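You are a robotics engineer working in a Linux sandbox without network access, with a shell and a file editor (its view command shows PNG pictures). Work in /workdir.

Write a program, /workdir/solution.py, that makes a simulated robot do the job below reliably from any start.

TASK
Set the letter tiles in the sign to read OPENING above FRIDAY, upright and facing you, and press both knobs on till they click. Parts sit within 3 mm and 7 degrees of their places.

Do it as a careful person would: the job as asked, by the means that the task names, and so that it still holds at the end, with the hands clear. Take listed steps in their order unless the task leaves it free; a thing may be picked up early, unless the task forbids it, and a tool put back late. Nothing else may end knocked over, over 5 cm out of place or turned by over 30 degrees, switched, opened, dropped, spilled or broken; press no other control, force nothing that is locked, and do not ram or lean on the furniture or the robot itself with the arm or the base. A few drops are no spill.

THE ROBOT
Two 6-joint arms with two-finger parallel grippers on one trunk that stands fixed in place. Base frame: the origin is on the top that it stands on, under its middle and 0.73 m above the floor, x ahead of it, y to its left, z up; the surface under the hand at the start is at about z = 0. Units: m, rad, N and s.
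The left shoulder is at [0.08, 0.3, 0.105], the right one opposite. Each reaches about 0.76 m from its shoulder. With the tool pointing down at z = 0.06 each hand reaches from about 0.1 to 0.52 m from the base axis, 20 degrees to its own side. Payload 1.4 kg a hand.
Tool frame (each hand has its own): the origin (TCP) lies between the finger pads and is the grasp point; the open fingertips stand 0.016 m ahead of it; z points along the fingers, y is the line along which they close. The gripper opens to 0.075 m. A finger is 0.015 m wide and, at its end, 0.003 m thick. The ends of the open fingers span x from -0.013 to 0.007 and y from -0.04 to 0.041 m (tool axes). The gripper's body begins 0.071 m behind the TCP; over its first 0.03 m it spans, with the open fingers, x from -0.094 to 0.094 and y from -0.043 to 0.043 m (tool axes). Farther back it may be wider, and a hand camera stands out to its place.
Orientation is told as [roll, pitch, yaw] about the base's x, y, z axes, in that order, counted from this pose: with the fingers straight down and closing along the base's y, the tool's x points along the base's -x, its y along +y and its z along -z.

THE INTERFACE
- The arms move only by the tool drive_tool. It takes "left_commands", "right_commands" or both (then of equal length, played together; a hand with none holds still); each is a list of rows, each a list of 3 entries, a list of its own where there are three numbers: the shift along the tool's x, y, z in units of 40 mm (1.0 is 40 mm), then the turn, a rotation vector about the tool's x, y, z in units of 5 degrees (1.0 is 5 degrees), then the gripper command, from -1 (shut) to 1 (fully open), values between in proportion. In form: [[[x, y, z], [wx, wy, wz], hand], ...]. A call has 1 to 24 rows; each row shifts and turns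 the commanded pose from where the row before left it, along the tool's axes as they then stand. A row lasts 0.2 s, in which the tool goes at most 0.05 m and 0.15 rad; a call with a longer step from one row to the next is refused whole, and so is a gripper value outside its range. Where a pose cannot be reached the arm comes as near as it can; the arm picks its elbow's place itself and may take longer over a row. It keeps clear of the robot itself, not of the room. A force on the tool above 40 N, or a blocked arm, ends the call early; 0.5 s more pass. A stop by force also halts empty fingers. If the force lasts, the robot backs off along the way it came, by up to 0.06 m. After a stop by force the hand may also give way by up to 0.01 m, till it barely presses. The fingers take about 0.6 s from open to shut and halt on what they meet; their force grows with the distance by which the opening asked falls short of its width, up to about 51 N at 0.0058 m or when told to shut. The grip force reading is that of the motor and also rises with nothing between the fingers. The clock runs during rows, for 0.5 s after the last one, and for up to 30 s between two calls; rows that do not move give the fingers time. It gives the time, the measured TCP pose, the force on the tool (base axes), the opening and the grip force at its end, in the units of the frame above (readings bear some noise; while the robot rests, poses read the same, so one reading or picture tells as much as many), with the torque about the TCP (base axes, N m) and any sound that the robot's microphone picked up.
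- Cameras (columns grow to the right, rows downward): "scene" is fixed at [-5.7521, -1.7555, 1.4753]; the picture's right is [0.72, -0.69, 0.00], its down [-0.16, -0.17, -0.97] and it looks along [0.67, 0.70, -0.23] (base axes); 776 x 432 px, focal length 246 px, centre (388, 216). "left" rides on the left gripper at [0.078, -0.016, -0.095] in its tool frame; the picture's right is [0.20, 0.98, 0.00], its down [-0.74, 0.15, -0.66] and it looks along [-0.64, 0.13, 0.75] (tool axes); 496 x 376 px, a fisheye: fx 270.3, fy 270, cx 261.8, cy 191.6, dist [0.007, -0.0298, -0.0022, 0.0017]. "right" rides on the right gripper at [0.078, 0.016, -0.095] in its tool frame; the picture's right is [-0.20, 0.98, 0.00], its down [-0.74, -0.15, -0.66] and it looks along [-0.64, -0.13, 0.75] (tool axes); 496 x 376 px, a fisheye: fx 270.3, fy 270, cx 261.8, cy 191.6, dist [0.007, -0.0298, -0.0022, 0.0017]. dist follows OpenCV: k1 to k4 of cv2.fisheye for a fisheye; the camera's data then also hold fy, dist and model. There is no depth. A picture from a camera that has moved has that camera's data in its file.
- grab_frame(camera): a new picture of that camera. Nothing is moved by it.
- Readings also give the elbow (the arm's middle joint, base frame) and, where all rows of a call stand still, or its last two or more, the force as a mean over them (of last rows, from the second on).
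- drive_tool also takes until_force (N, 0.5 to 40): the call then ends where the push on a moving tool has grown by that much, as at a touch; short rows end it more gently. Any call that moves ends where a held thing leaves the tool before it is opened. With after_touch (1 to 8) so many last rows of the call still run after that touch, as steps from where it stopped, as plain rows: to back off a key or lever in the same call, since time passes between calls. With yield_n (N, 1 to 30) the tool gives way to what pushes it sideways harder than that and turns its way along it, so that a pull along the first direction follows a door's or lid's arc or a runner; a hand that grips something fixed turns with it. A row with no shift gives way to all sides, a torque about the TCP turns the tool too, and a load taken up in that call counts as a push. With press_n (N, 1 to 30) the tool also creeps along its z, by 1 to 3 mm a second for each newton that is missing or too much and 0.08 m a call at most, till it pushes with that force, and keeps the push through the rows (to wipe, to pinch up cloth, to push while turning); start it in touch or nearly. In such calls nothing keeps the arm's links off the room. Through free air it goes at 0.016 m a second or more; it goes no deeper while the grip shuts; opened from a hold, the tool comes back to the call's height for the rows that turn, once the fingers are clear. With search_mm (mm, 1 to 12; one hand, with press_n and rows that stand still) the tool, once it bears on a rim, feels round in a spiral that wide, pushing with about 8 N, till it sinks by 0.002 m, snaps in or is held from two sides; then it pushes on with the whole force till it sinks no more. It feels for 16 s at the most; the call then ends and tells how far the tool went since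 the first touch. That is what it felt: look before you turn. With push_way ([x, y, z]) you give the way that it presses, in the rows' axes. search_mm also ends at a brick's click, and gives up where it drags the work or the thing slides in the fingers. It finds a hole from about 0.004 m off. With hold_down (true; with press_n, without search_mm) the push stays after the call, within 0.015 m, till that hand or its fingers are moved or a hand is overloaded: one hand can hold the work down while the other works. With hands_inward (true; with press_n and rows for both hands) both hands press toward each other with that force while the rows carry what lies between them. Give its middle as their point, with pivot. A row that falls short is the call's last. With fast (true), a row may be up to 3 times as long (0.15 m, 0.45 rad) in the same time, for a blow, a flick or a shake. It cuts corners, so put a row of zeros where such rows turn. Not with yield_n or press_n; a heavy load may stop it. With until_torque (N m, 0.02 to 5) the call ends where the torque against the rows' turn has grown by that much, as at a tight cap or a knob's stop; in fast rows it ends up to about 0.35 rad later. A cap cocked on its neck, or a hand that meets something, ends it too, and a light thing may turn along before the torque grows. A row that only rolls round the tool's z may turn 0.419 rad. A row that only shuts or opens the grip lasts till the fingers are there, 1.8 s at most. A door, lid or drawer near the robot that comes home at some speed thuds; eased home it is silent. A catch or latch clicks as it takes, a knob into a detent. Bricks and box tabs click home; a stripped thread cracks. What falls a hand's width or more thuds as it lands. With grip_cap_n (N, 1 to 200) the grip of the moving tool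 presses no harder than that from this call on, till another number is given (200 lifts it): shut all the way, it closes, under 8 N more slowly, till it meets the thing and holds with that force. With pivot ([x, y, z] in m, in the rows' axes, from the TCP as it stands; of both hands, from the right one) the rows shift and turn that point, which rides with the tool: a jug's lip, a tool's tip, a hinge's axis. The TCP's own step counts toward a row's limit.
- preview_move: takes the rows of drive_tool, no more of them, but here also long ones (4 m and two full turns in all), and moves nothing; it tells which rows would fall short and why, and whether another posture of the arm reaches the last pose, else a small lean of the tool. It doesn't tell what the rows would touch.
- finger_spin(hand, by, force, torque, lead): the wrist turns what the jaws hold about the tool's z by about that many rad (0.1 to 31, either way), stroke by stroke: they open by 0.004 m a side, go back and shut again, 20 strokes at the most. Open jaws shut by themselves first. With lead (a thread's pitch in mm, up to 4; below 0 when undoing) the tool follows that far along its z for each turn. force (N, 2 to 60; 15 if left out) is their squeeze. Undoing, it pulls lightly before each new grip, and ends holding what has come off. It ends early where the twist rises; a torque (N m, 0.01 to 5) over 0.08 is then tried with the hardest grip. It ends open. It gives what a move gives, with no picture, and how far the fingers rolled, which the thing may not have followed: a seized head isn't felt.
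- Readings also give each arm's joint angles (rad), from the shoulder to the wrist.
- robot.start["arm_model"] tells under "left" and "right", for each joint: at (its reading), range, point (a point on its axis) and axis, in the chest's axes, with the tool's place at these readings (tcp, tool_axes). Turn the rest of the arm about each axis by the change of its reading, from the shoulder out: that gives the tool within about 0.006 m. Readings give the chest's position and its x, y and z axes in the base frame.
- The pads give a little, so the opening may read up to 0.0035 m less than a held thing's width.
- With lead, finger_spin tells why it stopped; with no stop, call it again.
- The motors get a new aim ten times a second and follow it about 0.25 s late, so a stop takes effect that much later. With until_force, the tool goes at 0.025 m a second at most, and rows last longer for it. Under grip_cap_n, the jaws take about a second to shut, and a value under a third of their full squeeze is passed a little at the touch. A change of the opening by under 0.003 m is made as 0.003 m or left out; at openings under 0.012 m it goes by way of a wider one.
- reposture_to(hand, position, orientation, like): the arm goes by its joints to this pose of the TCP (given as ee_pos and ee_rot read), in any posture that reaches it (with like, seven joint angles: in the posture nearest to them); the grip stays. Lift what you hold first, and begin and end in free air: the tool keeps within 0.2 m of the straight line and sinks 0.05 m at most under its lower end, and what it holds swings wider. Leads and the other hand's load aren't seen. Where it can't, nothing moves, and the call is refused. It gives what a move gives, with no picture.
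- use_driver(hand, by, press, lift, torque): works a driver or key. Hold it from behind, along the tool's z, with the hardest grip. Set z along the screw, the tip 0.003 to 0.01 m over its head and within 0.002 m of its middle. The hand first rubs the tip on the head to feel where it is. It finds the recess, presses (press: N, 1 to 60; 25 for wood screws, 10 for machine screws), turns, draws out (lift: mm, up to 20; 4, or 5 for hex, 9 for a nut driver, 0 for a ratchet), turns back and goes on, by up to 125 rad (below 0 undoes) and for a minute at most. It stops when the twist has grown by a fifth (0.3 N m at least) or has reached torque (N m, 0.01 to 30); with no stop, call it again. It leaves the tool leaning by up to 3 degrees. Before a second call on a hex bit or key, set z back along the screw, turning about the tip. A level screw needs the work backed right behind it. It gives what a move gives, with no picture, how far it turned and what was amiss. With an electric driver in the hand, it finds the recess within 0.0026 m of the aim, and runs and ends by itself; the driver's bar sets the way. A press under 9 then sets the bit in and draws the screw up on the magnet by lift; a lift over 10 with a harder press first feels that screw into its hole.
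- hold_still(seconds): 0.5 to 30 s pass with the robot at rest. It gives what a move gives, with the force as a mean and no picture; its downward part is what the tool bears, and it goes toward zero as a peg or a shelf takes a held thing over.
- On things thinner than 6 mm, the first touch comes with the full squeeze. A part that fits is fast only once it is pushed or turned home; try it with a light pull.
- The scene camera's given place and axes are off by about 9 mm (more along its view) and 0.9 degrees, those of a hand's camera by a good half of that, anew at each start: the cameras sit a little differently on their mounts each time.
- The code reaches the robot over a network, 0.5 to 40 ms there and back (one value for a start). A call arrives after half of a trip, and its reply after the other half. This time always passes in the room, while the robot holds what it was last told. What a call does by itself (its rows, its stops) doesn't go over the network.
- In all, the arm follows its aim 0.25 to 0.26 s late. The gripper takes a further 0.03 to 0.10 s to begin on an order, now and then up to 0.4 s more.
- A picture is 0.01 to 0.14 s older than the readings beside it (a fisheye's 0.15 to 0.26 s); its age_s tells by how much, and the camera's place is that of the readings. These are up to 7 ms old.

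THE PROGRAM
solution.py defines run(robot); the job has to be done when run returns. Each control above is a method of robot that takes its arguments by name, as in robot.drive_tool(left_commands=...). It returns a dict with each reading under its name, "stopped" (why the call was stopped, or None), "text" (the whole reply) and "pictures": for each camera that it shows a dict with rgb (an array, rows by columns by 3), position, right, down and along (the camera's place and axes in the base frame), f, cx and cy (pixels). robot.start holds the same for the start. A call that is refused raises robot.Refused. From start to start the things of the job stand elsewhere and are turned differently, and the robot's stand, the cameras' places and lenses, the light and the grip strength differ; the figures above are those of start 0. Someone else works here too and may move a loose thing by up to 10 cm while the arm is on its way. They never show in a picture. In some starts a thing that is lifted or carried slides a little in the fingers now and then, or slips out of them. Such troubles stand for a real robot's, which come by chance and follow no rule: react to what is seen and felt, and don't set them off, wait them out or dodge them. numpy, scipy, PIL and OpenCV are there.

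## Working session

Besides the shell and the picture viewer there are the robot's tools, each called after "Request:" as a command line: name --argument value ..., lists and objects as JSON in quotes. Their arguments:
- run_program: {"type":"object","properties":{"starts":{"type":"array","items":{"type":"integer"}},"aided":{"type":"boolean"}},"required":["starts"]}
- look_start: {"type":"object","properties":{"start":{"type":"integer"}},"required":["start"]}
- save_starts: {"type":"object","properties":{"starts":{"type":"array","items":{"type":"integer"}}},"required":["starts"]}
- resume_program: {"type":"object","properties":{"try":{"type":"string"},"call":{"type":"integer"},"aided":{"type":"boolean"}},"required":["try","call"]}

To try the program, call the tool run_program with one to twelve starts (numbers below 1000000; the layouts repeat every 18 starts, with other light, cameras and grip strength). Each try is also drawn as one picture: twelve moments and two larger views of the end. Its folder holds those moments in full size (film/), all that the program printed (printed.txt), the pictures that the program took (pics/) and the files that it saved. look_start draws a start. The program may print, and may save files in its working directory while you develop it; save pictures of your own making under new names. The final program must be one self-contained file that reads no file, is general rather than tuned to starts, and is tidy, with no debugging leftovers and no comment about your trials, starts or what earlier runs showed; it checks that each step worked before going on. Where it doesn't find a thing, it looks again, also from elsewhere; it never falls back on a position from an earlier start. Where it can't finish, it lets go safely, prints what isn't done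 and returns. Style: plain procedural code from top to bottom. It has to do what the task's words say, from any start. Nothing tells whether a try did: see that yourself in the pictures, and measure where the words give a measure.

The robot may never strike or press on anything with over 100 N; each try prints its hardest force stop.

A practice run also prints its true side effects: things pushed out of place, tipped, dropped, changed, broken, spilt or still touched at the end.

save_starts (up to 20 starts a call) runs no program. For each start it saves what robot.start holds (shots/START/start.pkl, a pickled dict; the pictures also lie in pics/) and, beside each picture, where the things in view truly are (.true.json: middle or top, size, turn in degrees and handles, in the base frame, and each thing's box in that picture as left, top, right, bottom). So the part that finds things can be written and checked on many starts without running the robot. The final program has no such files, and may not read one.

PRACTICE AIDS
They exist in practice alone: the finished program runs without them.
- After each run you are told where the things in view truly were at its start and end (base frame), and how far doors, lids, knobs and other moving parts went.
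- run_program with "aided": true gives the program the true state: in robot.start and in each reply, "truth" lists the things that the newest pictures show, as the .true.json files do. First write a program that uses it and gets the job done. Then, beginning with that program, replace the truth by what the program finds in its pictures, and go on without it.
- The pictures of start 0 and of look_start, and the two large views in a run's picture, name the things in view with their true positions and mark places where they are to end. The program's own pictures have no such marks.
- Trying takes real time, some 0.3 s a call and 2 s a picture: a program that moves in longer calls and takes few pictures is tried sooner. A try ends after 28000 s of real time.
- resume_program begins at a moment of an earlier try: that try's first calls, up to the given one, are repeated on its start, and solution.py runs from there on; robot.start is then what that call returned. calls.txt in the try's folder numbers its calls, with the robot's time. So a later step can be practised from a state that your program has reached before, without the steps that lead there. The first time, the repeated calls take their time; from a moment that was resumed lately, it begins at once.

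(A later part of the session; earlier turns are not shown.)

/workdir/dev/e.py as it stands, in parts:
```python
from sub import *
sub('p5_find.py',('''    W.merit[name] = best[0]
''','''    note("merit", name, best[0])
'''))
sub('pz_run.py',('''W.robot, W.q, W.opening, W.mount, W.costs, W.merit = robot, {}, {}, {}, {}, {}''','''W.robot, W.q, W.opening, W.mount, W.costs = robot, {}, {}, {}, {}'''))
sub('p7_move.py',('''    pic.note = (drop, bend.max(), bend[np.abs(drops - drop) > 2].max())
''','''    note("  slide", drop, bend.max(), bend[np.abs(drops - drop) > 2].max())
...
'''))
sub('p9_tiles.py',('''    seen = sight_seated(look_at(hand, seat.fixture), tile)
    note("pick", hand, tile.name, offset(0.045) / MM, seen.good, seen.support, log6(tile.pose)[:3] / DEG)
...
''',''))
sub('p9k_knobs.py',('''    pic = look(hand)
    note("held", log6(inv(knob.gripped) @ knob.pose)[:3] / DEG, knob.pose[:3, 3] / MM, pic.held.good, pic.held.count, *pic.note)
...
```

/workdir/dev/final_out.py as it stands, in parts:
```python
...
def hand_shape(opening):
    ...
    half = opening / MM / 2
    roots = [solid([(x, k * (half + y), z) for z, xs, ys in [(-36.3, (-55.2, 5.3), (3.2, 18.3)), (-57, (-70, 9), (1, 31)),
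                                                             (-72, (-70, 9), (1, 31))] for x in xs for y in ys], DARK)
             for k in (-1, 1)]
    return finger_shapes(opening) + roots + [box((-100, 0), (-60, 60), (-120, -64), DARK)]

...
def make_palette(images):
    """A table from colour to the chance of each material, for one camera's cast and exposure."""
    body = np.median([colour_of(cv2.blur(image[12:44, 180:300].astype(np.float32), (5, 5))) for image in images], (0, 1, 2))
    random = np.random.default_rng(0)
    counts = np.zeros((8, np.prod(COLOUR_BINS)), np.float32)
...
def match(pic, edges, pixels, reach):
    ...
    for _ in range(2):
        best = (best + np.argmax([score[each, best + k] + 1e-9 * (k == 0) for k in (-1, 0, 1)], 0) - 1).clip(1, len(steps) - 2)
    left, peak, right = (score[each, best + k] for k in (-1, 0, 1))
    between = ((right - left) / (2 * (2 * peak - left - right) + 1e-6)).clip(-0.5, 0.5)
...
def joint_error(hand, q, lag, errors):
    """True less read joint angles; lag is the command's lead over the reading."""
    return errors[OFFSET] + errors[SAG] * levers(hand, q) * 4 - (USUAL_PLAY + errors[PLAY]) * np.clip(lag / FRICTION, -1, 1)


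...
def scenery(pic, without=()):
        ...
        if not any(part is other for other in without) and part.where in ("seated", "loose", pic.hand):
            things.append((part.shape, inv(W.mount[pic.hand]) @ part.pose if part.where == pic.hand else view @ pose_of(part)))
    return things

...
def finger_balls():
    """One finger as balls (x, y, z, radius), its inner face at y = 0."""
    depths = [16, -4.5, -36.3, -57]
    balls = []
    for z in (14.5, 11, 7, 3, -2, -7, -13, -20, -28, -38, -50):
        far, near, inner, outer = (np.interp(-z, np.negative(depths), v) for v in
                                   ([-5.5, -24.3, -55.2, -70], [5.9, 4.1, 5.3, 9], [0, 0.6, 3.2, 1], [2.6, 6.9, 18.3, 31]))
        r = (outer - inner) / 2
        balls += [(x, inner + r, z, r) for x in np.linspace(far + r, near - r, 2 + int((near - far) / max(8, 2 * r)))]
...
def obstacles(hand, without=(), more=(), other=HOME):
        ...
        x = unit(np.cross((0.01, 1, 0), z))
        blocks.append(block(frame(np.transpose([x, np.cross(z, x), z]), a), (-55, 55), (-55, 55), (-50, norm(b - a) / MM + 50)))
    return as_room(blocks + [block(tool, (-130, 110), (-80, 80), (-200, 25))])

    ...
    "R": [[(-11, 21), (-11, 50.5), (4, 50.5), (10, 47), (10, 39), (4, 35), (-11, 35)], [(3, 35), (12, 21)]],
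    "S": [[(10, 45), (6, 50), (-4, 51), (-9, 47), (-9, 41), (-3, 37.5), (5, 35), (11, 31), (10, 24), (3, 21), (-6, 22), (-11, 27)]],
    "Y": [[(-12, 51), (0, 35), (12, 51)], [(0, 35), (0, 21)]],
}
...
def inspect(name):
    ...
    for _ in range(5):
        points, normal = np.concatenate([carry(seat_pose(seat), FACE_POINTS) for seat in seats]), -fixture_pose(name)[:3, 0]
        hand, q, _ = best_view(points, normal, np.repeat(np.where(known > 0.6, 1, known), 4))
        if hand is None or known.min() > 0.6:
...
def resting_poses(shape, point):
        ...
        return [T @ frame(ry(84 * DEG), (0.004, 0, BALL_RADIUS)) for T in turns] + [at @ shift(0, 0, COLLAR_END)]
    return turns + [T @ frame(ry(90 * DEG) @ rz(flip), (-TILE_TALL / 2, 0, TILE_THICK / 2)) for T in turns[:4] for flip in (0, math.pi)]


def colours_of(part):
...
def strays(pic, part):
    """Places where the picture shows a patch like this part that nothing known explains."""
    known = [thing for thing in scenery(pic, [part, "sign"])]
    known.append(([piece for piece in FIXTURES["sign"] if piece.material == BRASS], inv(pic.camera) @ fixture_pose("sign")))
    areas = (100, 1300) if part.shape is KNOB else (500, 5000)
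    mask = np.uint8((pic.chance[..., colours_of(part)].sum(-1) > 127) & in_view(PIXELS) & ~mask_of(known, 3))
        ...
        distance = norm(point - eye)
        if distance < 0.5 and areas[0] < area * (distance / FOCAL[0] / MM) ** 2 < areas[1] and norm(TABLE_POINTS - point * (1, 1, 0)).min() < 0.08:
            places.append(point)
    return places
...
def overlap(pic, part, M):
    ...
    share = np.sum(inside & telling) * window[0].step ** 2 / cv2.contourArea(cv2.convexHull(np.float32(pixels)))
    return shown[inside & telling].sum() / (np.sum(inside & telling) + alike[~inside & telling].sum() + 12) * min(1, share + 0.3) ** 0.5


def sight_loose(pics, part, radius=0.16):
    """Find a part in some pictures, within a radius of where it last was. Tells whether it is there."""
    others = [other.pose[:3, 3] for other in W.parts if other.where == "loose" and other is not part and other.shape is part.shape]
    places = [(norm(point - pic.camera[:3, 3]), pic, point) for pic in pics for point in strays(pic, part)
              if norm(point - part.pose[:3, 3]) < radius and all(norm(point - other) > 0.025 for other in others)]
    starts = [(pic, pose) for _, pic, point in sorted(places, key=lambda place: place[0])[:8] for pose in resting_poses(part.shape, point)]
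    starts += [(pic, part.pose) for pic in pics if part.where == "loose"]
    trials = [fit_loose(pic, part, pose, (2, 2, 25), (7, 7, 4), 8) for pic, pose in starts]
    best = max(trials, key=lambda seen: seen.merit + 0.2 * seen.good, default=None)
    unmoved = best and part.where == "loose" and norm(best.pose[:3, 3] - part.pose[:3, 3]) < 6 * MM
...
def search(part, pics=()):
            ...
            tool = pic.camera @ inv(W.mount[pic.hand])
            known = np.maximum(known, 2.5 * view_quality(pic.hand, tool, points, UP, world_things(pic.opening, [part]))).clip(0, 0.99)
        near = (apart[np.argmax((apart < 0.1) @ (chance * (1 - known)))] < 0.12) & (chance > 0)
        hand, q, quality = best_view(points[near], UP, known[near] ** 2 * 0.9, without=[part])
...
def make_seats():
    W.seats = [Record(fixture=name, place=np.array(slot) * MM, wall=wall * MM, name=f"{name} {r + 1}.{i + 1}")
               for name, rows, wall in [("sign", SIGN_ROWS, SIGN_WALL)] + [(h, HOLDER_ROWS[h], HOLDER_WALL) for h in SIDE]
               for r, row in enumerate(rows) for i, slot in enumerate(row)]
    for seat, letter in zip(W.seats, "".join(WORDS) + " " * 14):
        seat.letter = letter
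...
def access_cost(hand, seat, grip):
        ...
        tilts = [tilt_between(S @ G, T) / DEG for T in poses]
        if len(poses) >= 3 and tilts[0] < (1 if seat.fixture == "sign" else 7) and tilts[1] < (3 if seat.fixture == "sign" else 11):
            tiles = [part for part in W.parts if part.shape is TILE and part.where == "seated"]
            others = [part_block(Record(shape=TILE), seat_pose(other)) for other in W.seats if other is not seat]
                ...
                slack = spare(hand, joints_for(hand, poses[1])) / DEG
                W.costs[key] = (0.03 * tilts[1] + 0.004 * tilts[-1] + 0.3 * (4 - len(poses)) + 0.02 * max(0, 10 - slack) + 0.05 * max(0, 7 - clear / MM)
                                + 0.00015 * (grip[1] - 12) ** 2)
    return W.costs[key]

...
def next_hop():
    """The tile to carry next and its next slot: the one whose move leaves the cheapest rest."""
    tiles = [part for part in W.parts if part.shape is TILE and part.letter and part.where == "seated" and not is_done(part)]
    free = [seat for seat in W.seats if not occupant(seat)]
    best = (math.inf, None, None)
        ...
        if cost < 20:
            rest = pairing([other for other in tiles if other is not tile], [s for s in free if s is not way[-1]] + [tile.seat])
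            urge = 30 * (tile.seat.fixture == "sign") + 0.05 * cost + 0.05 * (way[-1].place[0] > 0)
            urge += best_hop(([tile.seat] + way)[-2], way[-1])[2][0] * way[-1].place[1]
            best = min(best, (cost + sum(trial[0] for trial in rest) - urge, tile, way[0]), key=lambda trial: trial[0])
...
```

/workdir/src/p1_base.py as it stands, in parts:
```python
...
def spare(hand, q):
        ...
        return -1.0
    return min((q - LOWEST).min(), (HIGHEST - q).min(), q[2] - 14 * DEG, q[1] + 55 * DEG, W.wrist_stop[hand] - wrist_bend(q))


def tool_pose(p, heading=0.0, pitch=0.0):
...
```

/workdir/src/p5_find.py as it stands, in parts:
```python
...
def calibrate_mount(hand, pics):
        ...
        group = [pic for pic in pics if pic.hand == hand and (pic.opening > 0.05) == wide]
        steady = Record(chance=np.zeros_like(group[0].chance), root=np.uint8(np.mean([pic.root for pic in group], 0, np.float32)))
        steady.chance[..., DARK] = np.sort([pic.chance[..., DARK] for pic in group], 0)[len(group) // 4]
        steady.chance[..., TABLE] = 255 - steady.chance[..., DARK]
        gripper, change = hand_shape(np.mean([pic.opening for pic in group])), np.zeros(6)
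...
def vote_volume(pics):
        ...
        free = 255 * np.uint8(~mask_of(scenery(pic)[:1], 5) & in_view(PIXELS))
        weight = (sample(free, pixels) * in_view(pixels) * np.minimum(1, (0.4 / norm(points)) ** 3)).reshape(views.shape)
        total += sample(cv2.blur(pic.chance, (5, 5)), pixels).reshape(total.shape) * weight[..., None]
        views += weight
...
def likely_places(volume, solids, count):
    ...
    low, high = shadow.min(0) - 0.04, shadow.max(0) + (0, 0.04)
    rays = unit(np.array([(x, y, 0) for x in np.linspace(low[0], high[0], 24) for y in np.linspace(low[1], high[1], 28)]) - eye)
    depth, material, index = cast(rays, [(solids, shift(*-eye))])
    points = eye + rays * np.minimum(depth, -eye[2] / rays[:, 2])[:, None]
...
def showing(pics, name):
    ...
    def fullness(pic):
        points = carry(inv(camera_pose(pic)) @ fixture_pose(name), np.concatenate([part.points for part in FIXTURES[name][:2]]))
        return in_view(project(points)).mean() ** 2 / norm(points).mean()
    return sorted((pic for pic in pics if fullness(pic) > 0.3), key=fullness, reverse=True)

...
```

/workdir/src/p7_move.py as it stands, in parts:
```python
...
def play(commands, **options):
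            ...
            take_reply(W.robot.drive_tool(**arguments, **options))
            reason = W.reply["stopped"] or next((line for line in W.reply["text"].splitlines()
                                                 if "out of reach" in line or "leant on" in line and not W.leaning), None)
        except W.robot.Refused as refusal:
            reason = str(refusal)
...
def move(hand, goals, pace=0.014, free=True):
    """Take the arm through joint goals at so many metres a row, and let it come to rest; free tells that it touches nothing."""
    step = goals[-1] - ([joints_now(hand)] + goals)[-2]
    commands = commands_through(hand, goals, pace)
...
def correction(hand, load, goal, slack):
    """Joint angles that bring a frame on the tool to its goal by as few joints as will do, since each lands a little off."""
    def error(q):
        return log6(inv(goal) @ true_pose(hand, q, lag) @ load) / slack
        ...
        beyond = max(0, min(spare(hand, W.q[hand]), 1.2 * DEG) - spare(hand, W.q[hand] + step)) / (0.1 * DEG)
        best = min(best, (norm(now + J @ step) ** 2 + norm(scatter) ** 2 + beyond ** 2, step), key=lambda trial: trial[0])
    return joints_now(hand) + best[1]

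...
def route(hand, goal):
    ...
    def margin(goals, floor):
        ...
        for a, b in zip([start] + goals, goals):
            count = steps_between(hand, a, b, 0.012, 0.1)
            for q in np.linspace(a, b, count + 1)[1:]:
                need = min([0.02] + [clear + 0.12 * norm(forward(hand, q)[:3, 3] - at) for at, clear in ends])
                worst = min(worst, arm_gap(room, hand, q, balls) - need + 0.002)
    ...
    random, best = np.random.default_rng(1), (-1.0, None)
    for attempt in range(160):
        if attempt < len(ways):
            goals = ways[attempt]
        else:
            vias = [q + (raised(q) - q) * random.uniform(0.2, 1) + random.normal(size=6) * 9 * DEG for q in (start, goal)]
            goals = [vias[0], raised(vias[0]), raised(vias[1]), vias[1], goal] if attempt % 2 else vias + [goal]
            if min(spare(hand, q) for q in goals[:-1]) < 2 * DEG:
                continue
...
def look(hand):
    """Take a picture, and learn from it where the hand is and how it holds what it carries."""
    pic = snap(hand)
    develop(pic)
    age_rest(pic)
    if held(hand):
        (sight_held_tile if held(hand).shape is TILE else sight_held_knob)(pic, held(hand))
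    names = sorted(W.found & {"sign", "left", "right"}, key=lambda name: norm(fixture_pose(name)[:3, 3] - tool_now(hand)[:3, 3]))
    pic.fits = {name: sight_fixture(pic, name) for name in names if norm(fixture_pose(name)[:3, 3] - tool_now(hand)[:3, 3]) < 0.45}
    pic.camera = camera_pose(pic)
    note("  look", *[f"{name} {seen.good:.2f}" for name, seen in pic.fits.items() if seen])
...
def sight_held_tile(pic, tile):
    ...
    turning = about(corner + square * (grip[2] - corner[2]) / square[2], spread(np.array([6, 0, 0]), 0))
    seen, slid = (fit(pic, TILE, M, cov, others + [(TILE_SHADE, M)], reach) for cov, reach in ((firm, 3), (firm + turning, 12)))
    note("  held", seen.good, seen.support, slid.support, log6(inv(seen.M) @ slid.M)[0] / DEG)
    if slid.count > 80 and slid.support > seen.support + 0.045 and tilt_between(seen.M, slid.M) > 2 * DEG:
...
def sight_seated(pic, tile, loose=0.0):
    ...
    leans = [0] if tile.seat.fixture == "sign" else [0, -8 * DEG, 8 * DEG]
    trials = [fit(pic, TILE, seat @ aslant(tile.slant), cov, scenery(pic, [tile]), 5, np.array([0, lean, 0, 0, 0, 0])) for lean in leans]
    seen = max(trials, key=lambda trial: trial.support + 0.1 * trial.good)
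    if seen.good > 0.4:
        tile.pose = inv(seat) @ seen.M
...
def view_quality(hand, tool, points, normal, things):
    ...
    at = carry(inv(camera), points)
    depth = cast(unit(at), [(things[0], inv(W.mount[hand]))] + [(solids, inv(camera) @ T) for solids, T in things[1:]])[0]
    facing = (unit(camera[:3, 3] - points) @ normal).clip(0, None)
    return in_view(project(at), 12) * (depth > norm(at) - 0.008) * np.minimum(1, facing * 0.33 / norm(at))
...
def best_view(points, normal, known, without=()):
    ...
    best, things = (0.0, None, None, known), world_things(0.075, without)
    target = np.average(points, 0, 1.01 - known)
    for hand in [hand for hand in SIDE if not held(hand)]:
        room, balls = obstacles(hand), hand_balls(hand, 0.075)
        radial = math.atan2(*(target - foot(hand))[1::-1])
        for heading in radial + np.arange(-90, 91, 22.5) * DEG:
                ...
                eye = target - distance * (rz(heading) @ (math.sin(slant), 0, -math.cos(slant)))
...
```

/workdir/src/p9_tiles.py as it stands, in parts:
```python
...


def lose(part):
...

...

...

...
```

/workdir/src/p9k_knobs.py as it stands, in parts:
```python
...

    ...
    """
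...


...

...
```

```bash
cd /workdir/dev; cat > e_tidy1.py <<'EOF'
from sub import sub
sub('p1_base.py',
('''    return min((q - LOWEST).min(), (HIGHEST - q).min(), q[2] - 14 * DEG, q[1] + 55 * DEG, W.wrist_stop[hand] - wrist_bend(q))
''','''    return min((q - LOWEST).min(), (HIGHEST - q).min(), q[2] - 14 * DEG, q[1] + 55 * DEG,
               W.wrist_stop[hand] - wrist_bend(q))
'''))
sub('p2_shapes.py',
('''    roots = [solid([(x, k * (half + y), z) for z, xs, ys in [(-36.3, (-55.2, 5.3), (3.2, 18.3)), (-57, (-70, 9), (1, 31)),
                                                             (-72, (-70, 9), (1, 31))] for x in xs for y in ys], DARK)
             for k in (-1, 1)]
''','''    sections = [(-36.3, (-55.2, 5.3), (3.2, 18.3)), (-57, (-70, 9), (1, 31)), (-72, (-70, 9), (1, 31))]
    roots = [solid([(x, k * (half + y), z) for z, xs, ys in sections for x in xs for y in ys], DARK) for k in (-1, 1)]
'''))
sub('p3_vision.py',
('''    body = np.median([colour_of(cv2.blur(image[12:44, 180:300].astype(np.float32), (5, 5))) for image in images], (0, 1, 2))
''','''    patches = [cv2.blur(image[12:44, 180:300].astype(np.float32), (5, 5)) for image in images]
    body = np.median([colour_of(patch) for patch in patches], (0, 1, 2))
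'''),
('''        best = (best + np.argmax([score[each, best + k] + 1e-9 * (k == 0) for k in (-1, 0, 1)], 0) - 1).clip(1, len(steps) - 2)
''','''        uphill = np.argmax([score[each, best + k] + 1e-9 * (k == 0) for k in (-1, 0, 1)], 0) - 1
        best = (best + uphill).clip(1, len(steps) - 2)
'''))
sub('p4_filter.py',
('''    return errors[OFFSET] + errors[SAG] * levers(hand, q) * 4 - (USUAL_PLAY + errors[PLAY]) * np.clip(lag / FRICTION, -1, 1)
''','''    slip = (USUAL_PLAY + errors[PLAY]) * np.clip(lag / FRICTION, -1, 1)
    return errors[OFFSET] + errors[SAG] * levers(hand, q) * 4 - slip
'''),
('''            things.append((part.shape, inv(W.mount[pic.hand]) @ part.pose if part.where == pic.hand else view @ pose_of(part)))
''','''            M = inv(W.mount[pic.hand]) @ part.pose if part.where == pic.hand else view @ pose_of(part)
            things.append((part.shape, M))
'''))
sub('p5_find.py',
('''        steady = Record(chance=np.zeros_like(group[0].chance), root=np.uint8(np.mean([pic.root for pic in group], 0, np.float32)))
''','''        steady = Record(chance=np.zeros_like(group[0].chance),
                        root=np.uint8(np.mean([pic.root for pic in group], 0, np.float32)))
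'''),
('''        weight = (sample(free, pixels) * in_view(pixels) * np.minimum(1, (0.4 / norm(points)) ** 3)).reshape(views.shape)
''','''        nearness = np.minimum(1, (0.4 / norm(points)) ** 3)
        weight = (sample(free, pixels) * in_view(pixels) * nearness).reshape(views.shape)
'''),
('''    rays = unit(np.array([(x, y, 0) for x in np.linspace(low[0], high[0], 24) for y in np.linspace(low[1], high[1], 28)]) - eye)
''','''    ground = np.array([(x, y, 0) for x in np.linspace(low[0], high[0], 24) for y in np.linspace(low[1], high[1], 28)])
    rays = unit(ground - eye)
'''),
('''        points = carry(inv(camera_pose(pic)) @ fixture_pose(name), np.concatenate([part.points for part in FIXTURES[name][:2]]))
        return in_view(project(points)).mean() ** 2 / norm(points).mean()
''','''        points = carry(inv(camera_pose(pic)) @ fixture_pose(name), corners)
        return in_view(project(points)).mean() ** 2 / norm(points).mean()

    corners = np.concatenate([part.points for part in FIXTURES[name][:2]])
'''))
sub('p6_room.py',
('''    depths = [16, -4.5, -36.3, -57]
    balls = []
''','''    depths = [16, -4.5, -36.3, -57]
    bounds = [-5.5, -24.3, -55.2, -70], [5.9, 4.1, 5.3, 9], [0, 0.6, 3.2, 1], [2.6, 6.9, 18.3, 31]
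    balls = []
'''),
('''        far, near, inner, outer = (np.interp(-z, np.negative(depths), v) for v in
                                   ([-5.5, -24.3, -55.2, -70], [5.9, 4.1, 5.3, 9], [0, 0.6, 3.2, 1], [2.6, 6.9, 18.3, 31]))
''','''        far, near, inner, outer = (np.interp(-z, np.negative(depths), bound) for bound in bounds)
'''),
('''        blocks.append(block(frame(np.transpose([x, np.cross(z, x), z]), a), (-55, 55), (-55, 55), (-50, norm(b - a) / MM + 50)))
''','''        link = frame(np.transpose([x, np.cross(z, x), z]), a)
        blocks.append(block(link, (-55, 55), (-55, 55), (-50, norm(b - a) / MM + 50)))
'''))
sub('p7_move.py',
('''            reason = W.reply["stopped"] or next((line for line in W.reply["text"].splitlines()
                                                 if "out of reach" in line or "leant on" in line and not W.leaning), None)
''','''            warnings = [line for line in W.reply["text"].splitlines()
                        if "out of reach" in line or "leant on" in line and not W.leaning]
            reason = W.reply["stopped"] or next(iter(warnings), None)
'''),
('''    """Take the arm through joint goals at so many metres a row, and let it come to rest; free tells that it touches nothing."""
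''','''    """Take the arm through joint goals at so many metres a row, and let it rest; free means that it touches nothing."""
'''),
('''    """Joint angles that bring a frame on the tool to its goal by as few joints as will do, since each lands a little off."""
''','''    """Joint angles that bring a frame on the tool to its goal by as few joints as will do: each lands a little off."""
'''),
('''        best = min(best, (norm(now + J @ step) ** 2 + norm(scatter) ** 2 + beyond ** 2, step), key=lambda trial: trial[0])
''','''        cost = norm(now + J @ step) ** 2 + norm(scatter) ** 2 + beyond ** 2
        best = min(best, (cost, step), key=lambda trial: trial[0])
'''),
('''            vias = [q + (raised(q) - q) * random.uniform(0.2, 1) + random.normal(size=6) * 9 * DEG for q in (start, goal)]
''','''            vias = [q + (raised(q) - q) * random.uniform(0.2, 1) + random.normal(size=6) * 9 * DEG
                    for q in (start, goal)]
'''),
('''    for attempt in range(160):
        if attempt < len(ways):
            goals = ways[attempt]
''','''    for count in range(160):
        if count < len(ways):
            goals = ways[count]
'''),
('''vias[1], goal] if attempt % 2 else''','''vias[1], goal] if count % 2 else'''),
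('''            count = steps_between(hand, a, b, 0.012, 0.1)
            for q in np.linspace(a, b, count + 1)[1:]:
''','''            for q in np.linspace(a, b, steps_between(hand, a, b, 0.012, 0.1) + 1)[1:]:
'''),
('''    names = sorted(W.found & {"sign", "left", "right"}, key=lambda name: norm(fixture_pose(name)[:3, 3] - tool_now(hand)[:3, 3]))
    pic.fits = {name: sight_fixture(pic, name) for name in names if norm(fixture_pose(name)[:3, 3] - tool_now(hand)[:3, 3]) < 0.45}
''','''    names = sorted(W.found & {"sign", "left", "right"}, key=distance)
    pic.fits = {name: sight_fixture(pic, name) for name in names if distance(name) < 0.45}
'''),
('''    """Take a picture, and learn from it where the hand is and how it holds what it carries."""
''','''    """Take a picture, and learn from it where the hand is and how it holds what it carries."""
    def distance(name):
        return norm(fixture_pose(name)[:3, 3] - tool_now(hand)[:3, 3])

'''),
('''    seen, slid = (fit(pic, TILE, M, cov, others + [(TILE_SHADE, M)], reach) for cov, reach in ((firm, 3), (firm + turning, 12)))
''','''    seen = fit(pic, TILE, M, firm, others + [(TILE_SHADE, M)], 3)
    slid = fit(pic, TILE, M, firm + turning, others + [(TILE_SHADE, M)], 12)
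'''),
('''    trials = [fit(pic, TILE, seat @ aslant(tile.slant), cov, scenery(pic, [tile]), 5, np.array([0, lean, 0, 0, 0, 0])) for lean in leans]
''','''    trials = [fit(pic, TILE, seat @ aslant(tile.slant), cov, scenery(pic, [tile]), 5, np.array([0, lean, 0, 0, 0, 0]))
              for lean in leans]
'''),
('''    depth = cast(unit(at), [(things[0], inv(W.mount[hand]))] + [(solids, inv(camera) @ T) for solids, T in things[1:]])[0]
''','''    in_camera = [(things[0], inv(W.mount[hand]))] + [(solids, inv(camera) @ T) for solids, T in things[1:]]
    depth = cast(unit(at), in_camera)[0]
'''),
('''            for slant, off, distance in [(s * DEG, o * DEG, d) for s in (15, 35, 55) for o in (20, 38) for d in (0.2, 0.26, 0.34)]:
''','''            for slant, off, distance in stances:
'''),
('''    target = np.average(points, 0, 1.01 - known)
''','''    target = np.average(points, 0, 1.01 - known)
    stances = [(s * DEG, o * DEG, d) for s in (15, 35, 55) for o in (20, 38) for d in (0.2, 0.26, 0.34)]
'''))
sub('p7s_survey.py',
('''(10, 24), (3, 21), (-6, 22), (-11, 27)]],''','''(10, 24), (3, 21), (-6, 22),
           (-11, 27)]],'''),
('''        points, normal = np.concatenate([carry(seat_pose(seat), FACE_POINTS) for seat in seats]), -fixture_pose(name)[:3, 0]
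''','''        points = np.concatenate([carry(seat_pose(seat), FACE_POINTS) for seat in seats])
        normal = -fixture_pose(name)[:3, 0]
'''))
sub('p7t_loose.py',
('''    return turns + [T @ frame(ry(90 * DEG) @ rz(flip), (-TILE_TALL / 2, 0, TILE_THICK / 2)) for T in turns[:4] for flip in (0, math.pi)]
''','''    return turns + [T @ frame(ry(90 * DEG) @ rz(flip), (-TILE_TALL / 2, 0, TILE_THICK / 2))
                    for T in turns[:4] for flip in (0, math.pi)]
'''),
('''    known = [thing for thing in scenery(pic, [part, "sign"])]
    known.append(([piece for piece in FIXTURES["sign"] if piece.material == BRASS], inv(pic.camera) @ fixture_pose("sign")))
''','''    brass = [piece for piece in FIXTURES["sign"] if piece.material == BRASS]
    known = scenery(pic, [part, "sign"]) + [(brass, inv(pic.camera) @ fixture_pose("sign"))]
'''),
('''        if distance < 0.5 and areas[0] < area * (distance / FOCAL[0] / MM) ** 2 < areas[1] and norm(TABLE_POINTS - point * (1, 1, 0)).min() < 0.08:
''','''        sized = areas[0] < area * (distance / FOCAL[0] / MM) ** 2 < areas[1]
        if sized and distance < 0.5 and norm(TABLE_POINTS - point * (1, 1, 0)).min() < 0.08:
'''),
('''    return shown[inside & telling].sum() / (np.sum(inside & telling) + alike[~inside & telling].sum() + 12) * min(1, share + 0.3) ** 0.5
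''','''    union = np.sum(inside & telling) + alike[~inside & telling].sum()
    return shown[inside & telling].sum() / (union + 12) * min(1, share + 0.3) ** 0.5
'''),
('''    others = [other.pose[:3, 3] for other in W.parts if other.where == "loose" and other is not part and other.shape is part.shape]
''','''    others = [other.pose[:3, 3] for other in W.parts
              if other.where == "loose" and other is not part and other.shape is part.shape]
'''),
('''    starts = [(pic, pose) for _, pic, point in sorted(places, key=lambda place: place[0])[:8] for pose in resting_poses(part.shape, point)]
    starts += [(pic, part.pose) for pic in pics if part.where == "loose"]
    trials = [fit_loose(pic, part, pose, (2, 2, 25), (7, 7, 4), 8) for pic, pose in starts]
''','''    guesses = [(pic, pose) for _, pic, point in sorted(places, key=lambda place: place[0])[:8]
               for pose in resting_poses(part.shape, point)]
    guesses += [(pic, part.pose) for pic in pics if part.where == "loose"]
    trials = [fit_loose(pic, part, pose, (2, 2, 25), (7, 7, 4), 8) for pic, pose in guesses]
'''),
('''            known = np.maximum(known, 2.5 * view_quality(pic.hand, tool, points, UP, world_things(pic.opening, [part]))).clip(0, 0.99)
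''','''            quality = view_quality(pic.hand, tool, points, UP, world_things(pic.opening, [part]))
            known = np.maximum(known, 2.5 * quality).clip(0, 0.99)
'''))
sub('p8_plan.py',
('''    W.seats = [Record(fixture=name, place=np.array(slot) * MM, wall=wall * MM, name=f"{name} {r + 1}.{i + 1}")
               for name, rows, wall in [("sign", SIGN_ROWS, SIGN_WALL)] + [(h, HOLDER_ROWS[h], HOLDER_WALL) for h in SIDE]
               for r, row in enumerate(rows) for i, slot in enumerate(row)]
''','''    racks = [("sign", SIGN_ROWS, SIGN_WALL)] + [(hand, HOLDER_ROWS[hand], HOLDER_WALL) for hand in SIDE]
    W.seats = [Record(fixture=name, place=np.array(slot) * MM, wall=wall * MM, name=f"{name} {r + 1}.{i + 1}")
               for name, rows, wall in racks for r, row in enumerate(rows) for i, slot in enumerate(row)]
'''),
('''        if len(poses) >= 3 and tilts[0] < (1 if seat.fixture == "sign" else 7) and tilts[1] < (3 if seat.fixture == "sign" else 11):
''','''        at_floor, at_rim = (1, 3) if seat.fixture == "sign" else (7, 11)
        if len(poses) >= 3 and tilts[0] < at_floor and tilts[1] < at_rim:
'''),
('''                W.costs[key] = (0.03 * tilts[1] + 0.004 * tilts[-1] + 0.3 * (4 - len(poses)) + 0.02 * max(0, 10 - slack) + 0.05 * max(0, 7 - clear / MM)
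                                + 0.00015 * (grip[1] - 12) ** 2)
''','''                W.costs[key] = (0.03 * tilts[1] + 0.004 * tilts[-1] + 0.3 * (4 - len(poses)) + 0.02 * max(0, 10 - slack)
                                + 0.05 * max(0, 7 - clear / MM) + 0.00015 * (grip[1] - 12) ** 2)
'''),
('''    tiles = [part for part in W.parts if part.shape is TILE and part.letter and part.where == "seated" and not is_done(part)]
''','''    tiles = [tile for tile in W.tiles if tile.letter and tile.where == "seated" and not is_done(tile)]
'''),
('''            rest = pairing([other for other in tiles if other is not tile], [s for s in free if s is not way[-1]] + [tile.seat])
''','''            rest = pairing([other for other in tiles if other is not tile],
                           [seat for seat in free if seat is not way[-1]] + [tile.seat])
'''))
sub('p9_tiles.py',
('''ENTRIES = [(1, 6, 4.5, 0), (1, 8, 7, 0), (1, 6, 4.5, 0.9), (1, 6, 4.5, -0.9), (-1, 6, 4.5, 0), (1, 10, 4, 0), (-1, 8, 7, 0)]
''','''ENTRIES = [(1, 6, 4.5, 0), (1, 8, 7, 0), (1, 6, 4.5, 0.9), (1, 6, 4.5, -0.9),
           (-1, 6, 4.5, 0), (1, 10, 4, 0), (-1, 8, 7, 0)]
'''),
('''        return carry(inv(seat_pose(seat)), tool_now(hand)[:3, 3]) - carry(inv(seat_pose(seat)), grip_poses([height])[0][:3, 3])
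''','''        return (tool_now(hand)[:3, 3] - grip_poses([height])[0][:3, 3]) @ seat_pose(seat)[:3, :3]
'''),
('''    tile.pose = tile.gripped = clamped(inv(tool_now(hand)) @ seat_pose(seat) @ shift(0, tile.pose[1, 3], 0) @ aslant(tile.slant))
''','''    stood = seat_pose(seat) @ shift(0, tile.pose[1, 3], 0) @ aslant(tile.slant)
    tile.pose = tile.gripped = clamped(inv(tool_now(hand)) @ stood)
'''),
('''        return 5 * beside + tilt_between(poses[0], S @ inv(tile.pose)) / DEG + max(0, 5 - clear / MM) + 0.5 * side * tile.pose[0, 1]
''','''        lean = tilt_between(poses[0], S @ inv(tile.pose)) / DEG
        return 5 * beside + lean + max(0, 5 - clear / MM) + 0.5 * side * tile.pose[0, 1]

'''),
('''    """Dip one corner of the tile into the slot, slide it to the slot's end and go down. Tells whether the aim was true."""
''','''    """Dip one corner of the tile into the slot, slide it to the slot's end and go down. Tells if the aim was true."""
'''),
('''    path = slot_poses(hand, tile, seat, rise_heights(seat.wall + 0.016, max(seat.wall + 0.017, height() - 0.012)), aside / 2)[::-1]
''','''    heights = rise_heights(seat.wall + 0.016, max(seat.wall + 0.017, height() - 0.012))
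    path = slot_poses(hand, tile, seat, heights, aside / 2)[::-1]
'''),
('''        follow(hand, path + slot_poses(hand, tile, seat, [rim + 0.007], corner * (1.2 * MM - inside), -corner * tilt, across))
''','''        path += slot_poses(hand, tile, seat, [rim + 0.007], corner * (1.2 * MM - inside), -corner * tilt, across)
        follow(hand, path)
'''),
('''        look_at(hand, seat.fixture)
        path = []
        tried +=''','''        look_at(hand, seat.fixture)
        tried +='''),
('''    """Free slots that the hand can set its tile in as it now holds it: the tile's own first, then those of the holders."""
''','''    """Free slots that the hand can set its tile in as it now holds it, the handiest first."""
'''),
('''                ranked.append((0.1 * lean + 0.3 * len(neighbours(seat)) + (seat.fixture == "sign") + 2 * W.misses.count(seat.name), seat))
''','''                cost = 0.1 * lean + 0.3 * len(neighbours(seat)) + (seat.fixture == "sign")
                ranked.append((cost + 2 * W.misses.count(seat.name), seat))
'''))
sub('p9k_knobs.py',
('''    """The tool's pose for gripping a thing about a point at some height over the table, as deep as the table lets it."""
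''','''    """The tool's pose for gripping about a point at some height over the table, as deep as the table lets it."""
'''),
('''    """A grip is (quarter turns from the knob's axis, pitch, lean, play): even quarters take the ball, odd ones both ends.

    Gives the tool's pose, the opening, and how far the fingers reach past the knob's middle.
    """
''','''    """The tool's pose for gripping a knob, the opening, and how far the fingers reach past the knob's middle.

    A grip is (quarter turns from the knob's axis, pitch, lean, play): even quarters take the ball, odd ones both ends.
    """
'''),
('''    return (0.08 * max(0, 5.5 - clear / MM) ** 2 + 0.04 * max(0, 12 - body / MM) + 0.03 * max(0, 12 - spare(hand, joints[0]) / DEG)
            + 0.01 * tilt_between(T, poses[-1]) / DEG + 6 * max(0, radius - 0.42) + 30 * max(0, 0.16 - radius)
''','''    return (0.08 * max(0, 5.5 - clear / MM) ** 2 + 0.04 * max(0, 12 - body / MM)
            + 0.03 * max(0, 12 - spare(hand, joints[0]) / DEG) + 0.01 * tilt_between(T, poses[-1]) / DEG
            + 6 * max(0, radius - 0.42) + 30 * max(0, 0.16 - radius)
'''),
('''            cost = 0.06 * max(0, 15 - body / MM) + 0.08 * max(0, 4 - tips / MM) + 0.03 * max(0, 15 - spare(hand, q) / DEG)
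            cost += 0.15 * abs(q[5]) + 0.15 * abs(q[4] - math.pi / 2) + 3 * max(0, norm((T[:3, 3] - foot(hand))[:2]) - 0.45)
''','''            cost = (0.06 * max(0, 15 - body / MM) + 0.08 * max(0, 4 - tips / MM)
                    + 0.03 * max(0, 15 - spare(hand, q) / DEG) + 0.15 * abs(q[5]) + 0.15 * abs(q[4] - math.pi / 2)
                    + 3 * max(0, norm((T[:3, 3] - foot(hand))[:2]) - 0.45))
'''),
('''                cost += sum(norm(place - pose[:3, 3]) < 0.02 and tried[:3] == (hand, quarter, pitch) for place, tried in knob.failed)
                seen = [view_quality(hand, shift(0, 0, rise) @ T, carry(pose, KNOB_BALLS[:, :3]), UP, things) > 0 for rise in (0.024, 0.06)]
''','''                cost += sum(norm(place - pose[:3, 3]) < 0.02 and tried[:3] == (hand, quarter, pitch)
                            for place, tried in knob.failed)
                seen = [view_quality(hand, shift(0, 0, rise) @ T, carry(pose, KNOB_BALLS[:, :3]), UP, things) > 0
                        for rise in (0.024, 0.06)]
'''),
('''    """The cheapest way from this pose straight onto a post, turning the knob upright on the way: cost, hand, grip, post."""
''','''    """The cheapest way from this pose straight onto a post, turning the knob upright: cost, hand, grip and post."""
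'''),
('''    usable = (on_table(TABLE_POINTS) > 0.8) & (TABLE_POINTS[:, 0] > 0.14) & (radius > 0.16) & (radius < 0.43) & (clear > 0.035)
''','''    reached = (TABLE_POINTS[:, 0] > 0.14) & (radius > 0.16) & (radius < 0.43)
    usable = reached & (on_table(TABLE_POINTS) > 0.8) & (clear > 0.035)
'''),
('''    """The cheapest way to lay a knob down elsewhere so that it can go on a post from there: cost, hand, grip, new pose."""
    grips = [(quarter, pitch, lean, play) for quarter in (0, 0.8, 1, 1.2, 2, 2.8, 3, 3.2) for pitch in (0, -18, 18, -36, 36)
             for lean in (0, -10, 10, -20, 20) for play in (14, 7)]
''','''    """The cheapest way to lay a knob down where it can go on to a post from: cost, hand, grip and new pose."""
    grips = [(quarter, pitch, lean, play) for quarter in (0, 0.8, 1, 1.2, 2, 2.8, 3, 3.2)
             for pitch in (0, -18, 18, -36, 36) for lean in (0, -10, 10, -20, 20) for play in (14, 7)]
'''),
('''            quality = view_quality(hand, tool_now(hand), carry(before, KNOB_BALLS[:, :3]), UP, world_things(opening, [knob]))
''','''            points = carry(before, KNOB_BALLS[:, :3])
            quality = view_quality(hand, tool_now(hand), points, UP, world_things(opening, [knob]))
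'''),
('''    stances = [pose @ inv(part.pose) for spot in free_spots(part) for pose in resting_poses(part.shape, spot)]
    stances += [tool_pose(spot + 0.02 * UP, heading) for spot in free_spots(part) for heading in np.arange(-90, 91, 45) * DEG]
    costs = [hold_cost(hand, room, T, balls) + 2 * (k >= len(stances) - 5 * len(free_spots(part))) for k, T in enumerate(stances)]
    if min(costs, default=math.inf) == math.inf:
        raise Trouble(f"there is no place for {part.name}")
    lay_down(hand, part, stances[np.argmin(costs)])
''','''    spots = free_spots(part)
    resting = [pose @ inv(part.pose) for spot in spots for pose in resting_poses(part.shape, spot)]
    upright = [tool_pose(spot + 0.02 * UP, heading) for spot in spots for heading in np.arange(-90, 91, 45) * DEG]
    costs = [hold_cost(hand, room, T, balls) for T in resting] + [hold_cost(hand, room, T, balls) + 2 for T in upright]
    if min(costs, default=math.inf) == math.inf:
        raise Trouble(f"there is no place for {part.name}")
    lay_down(hand, part, (resting + upright)[np.argmin(costs)])
'''),
('''        nudge(hand, knob.pose @ shift(0, 0, -COLLAR_END), goal(height, aside) @ shift(0, 0, -COLLAR_END), PEG_SLACK, free)
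''','''        mouth = shift(0, 0, -COLLAR_END)
        nudge(hand, knob.pose @ mouth, goal(height, aside) @ mouth, PEG_SLACK, free)
'''),
('''unit(((turn @ inv(knob.pose))[:2, 2]))''','''unit((turn @ inv(knob.pose))[:2, 2])'''))
sub('pz_run.py',
('''    W.tiles, W.knobs = [], [Record(name=f"the {count} knob", shape=KNOB, where="lost", pose=shift(0, 0, 9), failed=[], clicked=False)
                            for count in ("first", "second")]
''','''    W.tiles = []
    W.knobs = [Record(name=f"the {count} knob", shape=KNOB, where="lost", pose=NOWHERE, failed=[], clicked=False)
               for count in ("first", "second")]
'''),
('''# ---------------------------------------------------------------- the job

''','''# ---------------------------------------------------------------- the job

NOWHERE = shift(0, 0, 9)  # the pose of a knob that has not been seen yet


'''),
('''knob.where == "lost" and knob.pose[2, 3] < 1:''','''knob.where == "lost" and knob.pose is not NOWHERE:'''),
('''    W.tiles = [Record(name="a spare tile", shape=TILE, where="seated", seat=seat, pose=np.eye(4), slant=0.0, wedged=False,
                      eased=0, letter=None, votes=0, views=0) for seat in W.seats if seat.fixture != "sign"]
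''','''    W.tiles = [Record(name="a spare tile", shape=TILE, where="seated", seat=seat, pose=np.eye(4), slant=0.0,
                      wedged=False, eased=0, letter=None, votes=0, views=0)
               for seat in W.seats if seat.fixture != "sign"]
'''),
('''def set_knobs():
    W.costs''','''def set_knobs():
    """Put both knobs on their posts and press them home, the handier one first."""
    def effort(knob):
        return best_mounting(knob, knob.pose)[0] if knob.where == "loose" else -1

    W.costs'''),
('''            attempt(advance_knob, min(waiting, key=lambda knob: best_mounting(knob, knob.pose)[0] if knob.where == "loose" else -1))
''','''            attempt(advance_knob, min(waiting, key=effort))
'''),
('''    undone = [f"slot {seat.name} lacks its {seat.letter}" for seat in W.seats[:13] if not (occupant(seat) and is_done(occupant(seat)))]
''','''    undone = [f"slot {seat.name} lacks its {seat.letter}" for seat in W.seats
              if seat.fixture == "sign" and not (occupant(seat) and is_done(occupant(seat)))]
'''))
EOF
python3 e_tidy1.py && python3 final.py; awk 'length>120 {print FILENAME":"FNR": "$0}' final_out.py; grep -n "W.tiles\|W.parts *=" t56.py t57.py | head
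```

```text
undefined set()
lines 2431 longest 120 over 120: 0
t56.py:8:    reset_filter(); make_seats(); W.costs={}; W.misses=[]; W.wrist_stop={h:math.inf for h in SIDE}; W.found=set(); W.parts=[]
t56.py:25:    W.tiles=[Record(name=l,shape=TILE,where='seated',seat=seat,pose=np.eye(4),slant=0.0,wedged=False,letter=None if l=='S' else l) for seat,l in zip(W.seats[13:],'DNAIRGOYPSIEFN')]
t56.py:26:    W.parts=list(W.tiles); return True
t56.py:36:    left=[(t_.name,t_.seat.name) for t_ in W.tiles if t_.letter and not is_done(t_)]
t57.py:19:        todo=[t for t in W.tiles if t.letter and not is_done(t)]
```

```bash
cd /workdir/dev; python3 - <<'EOF'
import re
s=open('final_out.py').read()
L=s.split('\n')
for i,l in enumerate(L):
    if l.startswith('# -----') and not (L[i-1]=='' and L[i-2]=='' and L[i-3]!='' and L[i+1]==''): print('section spacing',i+1,l)
    if l.startswith('def ') and not (L[i-1]=='' and (L[i-2]=='' or L[i-2].startswith('# ---')) and (L[i-3]!='' or L[i-2].startswith('# ---'))): print('def spacing',i+1,l)
    if l!=l.rstrip(): print('trailing',i+1)
print([l for l in L if '#' in l and not l.startswith('# ---')])
EOF
cd /workdir; cat solution.py; timeout 300 python3 dev/t56.py 2>&1 | tail -3
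```

```text
['W = Record()  # all that is known about the robot and the table; run() fills it', 'HOME = np.array([-30, -10, 90, 82, 90, 0]) * DEG  # raised and swung outward', "# Slots from left to right, back row first. A thing's x points away from the robot.", "# A tile's origin is the middle of its bottom, and its letter looks along -x.", "# A knob's origin is the middle of its ball, and its collar lies along -z.", 'TILE_SHADE = [box((-6, 6), (-23, 23), (63, 68), DARK)]  # between the fingers, the top of a tile lies in their shadow', '# Pictures are turned by half a turn, so that the fingers hang from the top.', "# How each material looks beside the gripper's body: share, then mean and spread of", '# log(red / green), log(green / blue) and log(green).', "# For each arm: offsets of the joints, their sag and their play, the foot's pose, the hand's pose on the wrist,", '# and a rest that changes from posture to posture.', '# By how many degrees each joint trails its command: through friction, through friction under load, through the', '# weight of the hand and that of a knob (each for a lever of 0.1 m), and otherwise.', "# The letters as strokes, and the height of the stripe over them, in millimetres from the middle of a tile's bottom.", '# A tile enters its slot with one corner first. The ways that are tried in turn: which corner (1 is the handier one),', "# the tilt in degrees, and in millimetres how far from the slot's end the corner enters and how far off its middle line.", 'NOWHERE = shift(0, 0, 9)  # the pose of a knob that has not been seen yet']
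import sys; sys.path.insert(0,'/workdir/dev')
import harness
def run(robot): harness.run(robot)
    for seed in range(int(sys.argv[1]),int(sys.argv[2])):
                          ~~~~~~~~^^^
IndexError: list index out of range
```

```bash
cd /workdir/dev; timeout 400 python3 t56.py 0 3 2>&1 | tail -4
```

```text
0 si 0.31 0.10   0 | le 0.24 0.46   2 | ri 0.31 -0.28 -20 | dr 0.51 0.35  12 hops 17 worst 1.3 [] []
1 si 0.31 0.00   0 | le 0.32 0.37  -7 | ri 0.46 -0.39  17 | dr 0.52 0.35  -2 hops 21 worst 1.5 [] []
2 si 0.31 -0.15   0 | le 0.28 0.20   5 | ri 0.38 -0.53  11 | dr 0.62 0.11   6 hops 16 worst 1.4 [] []
```

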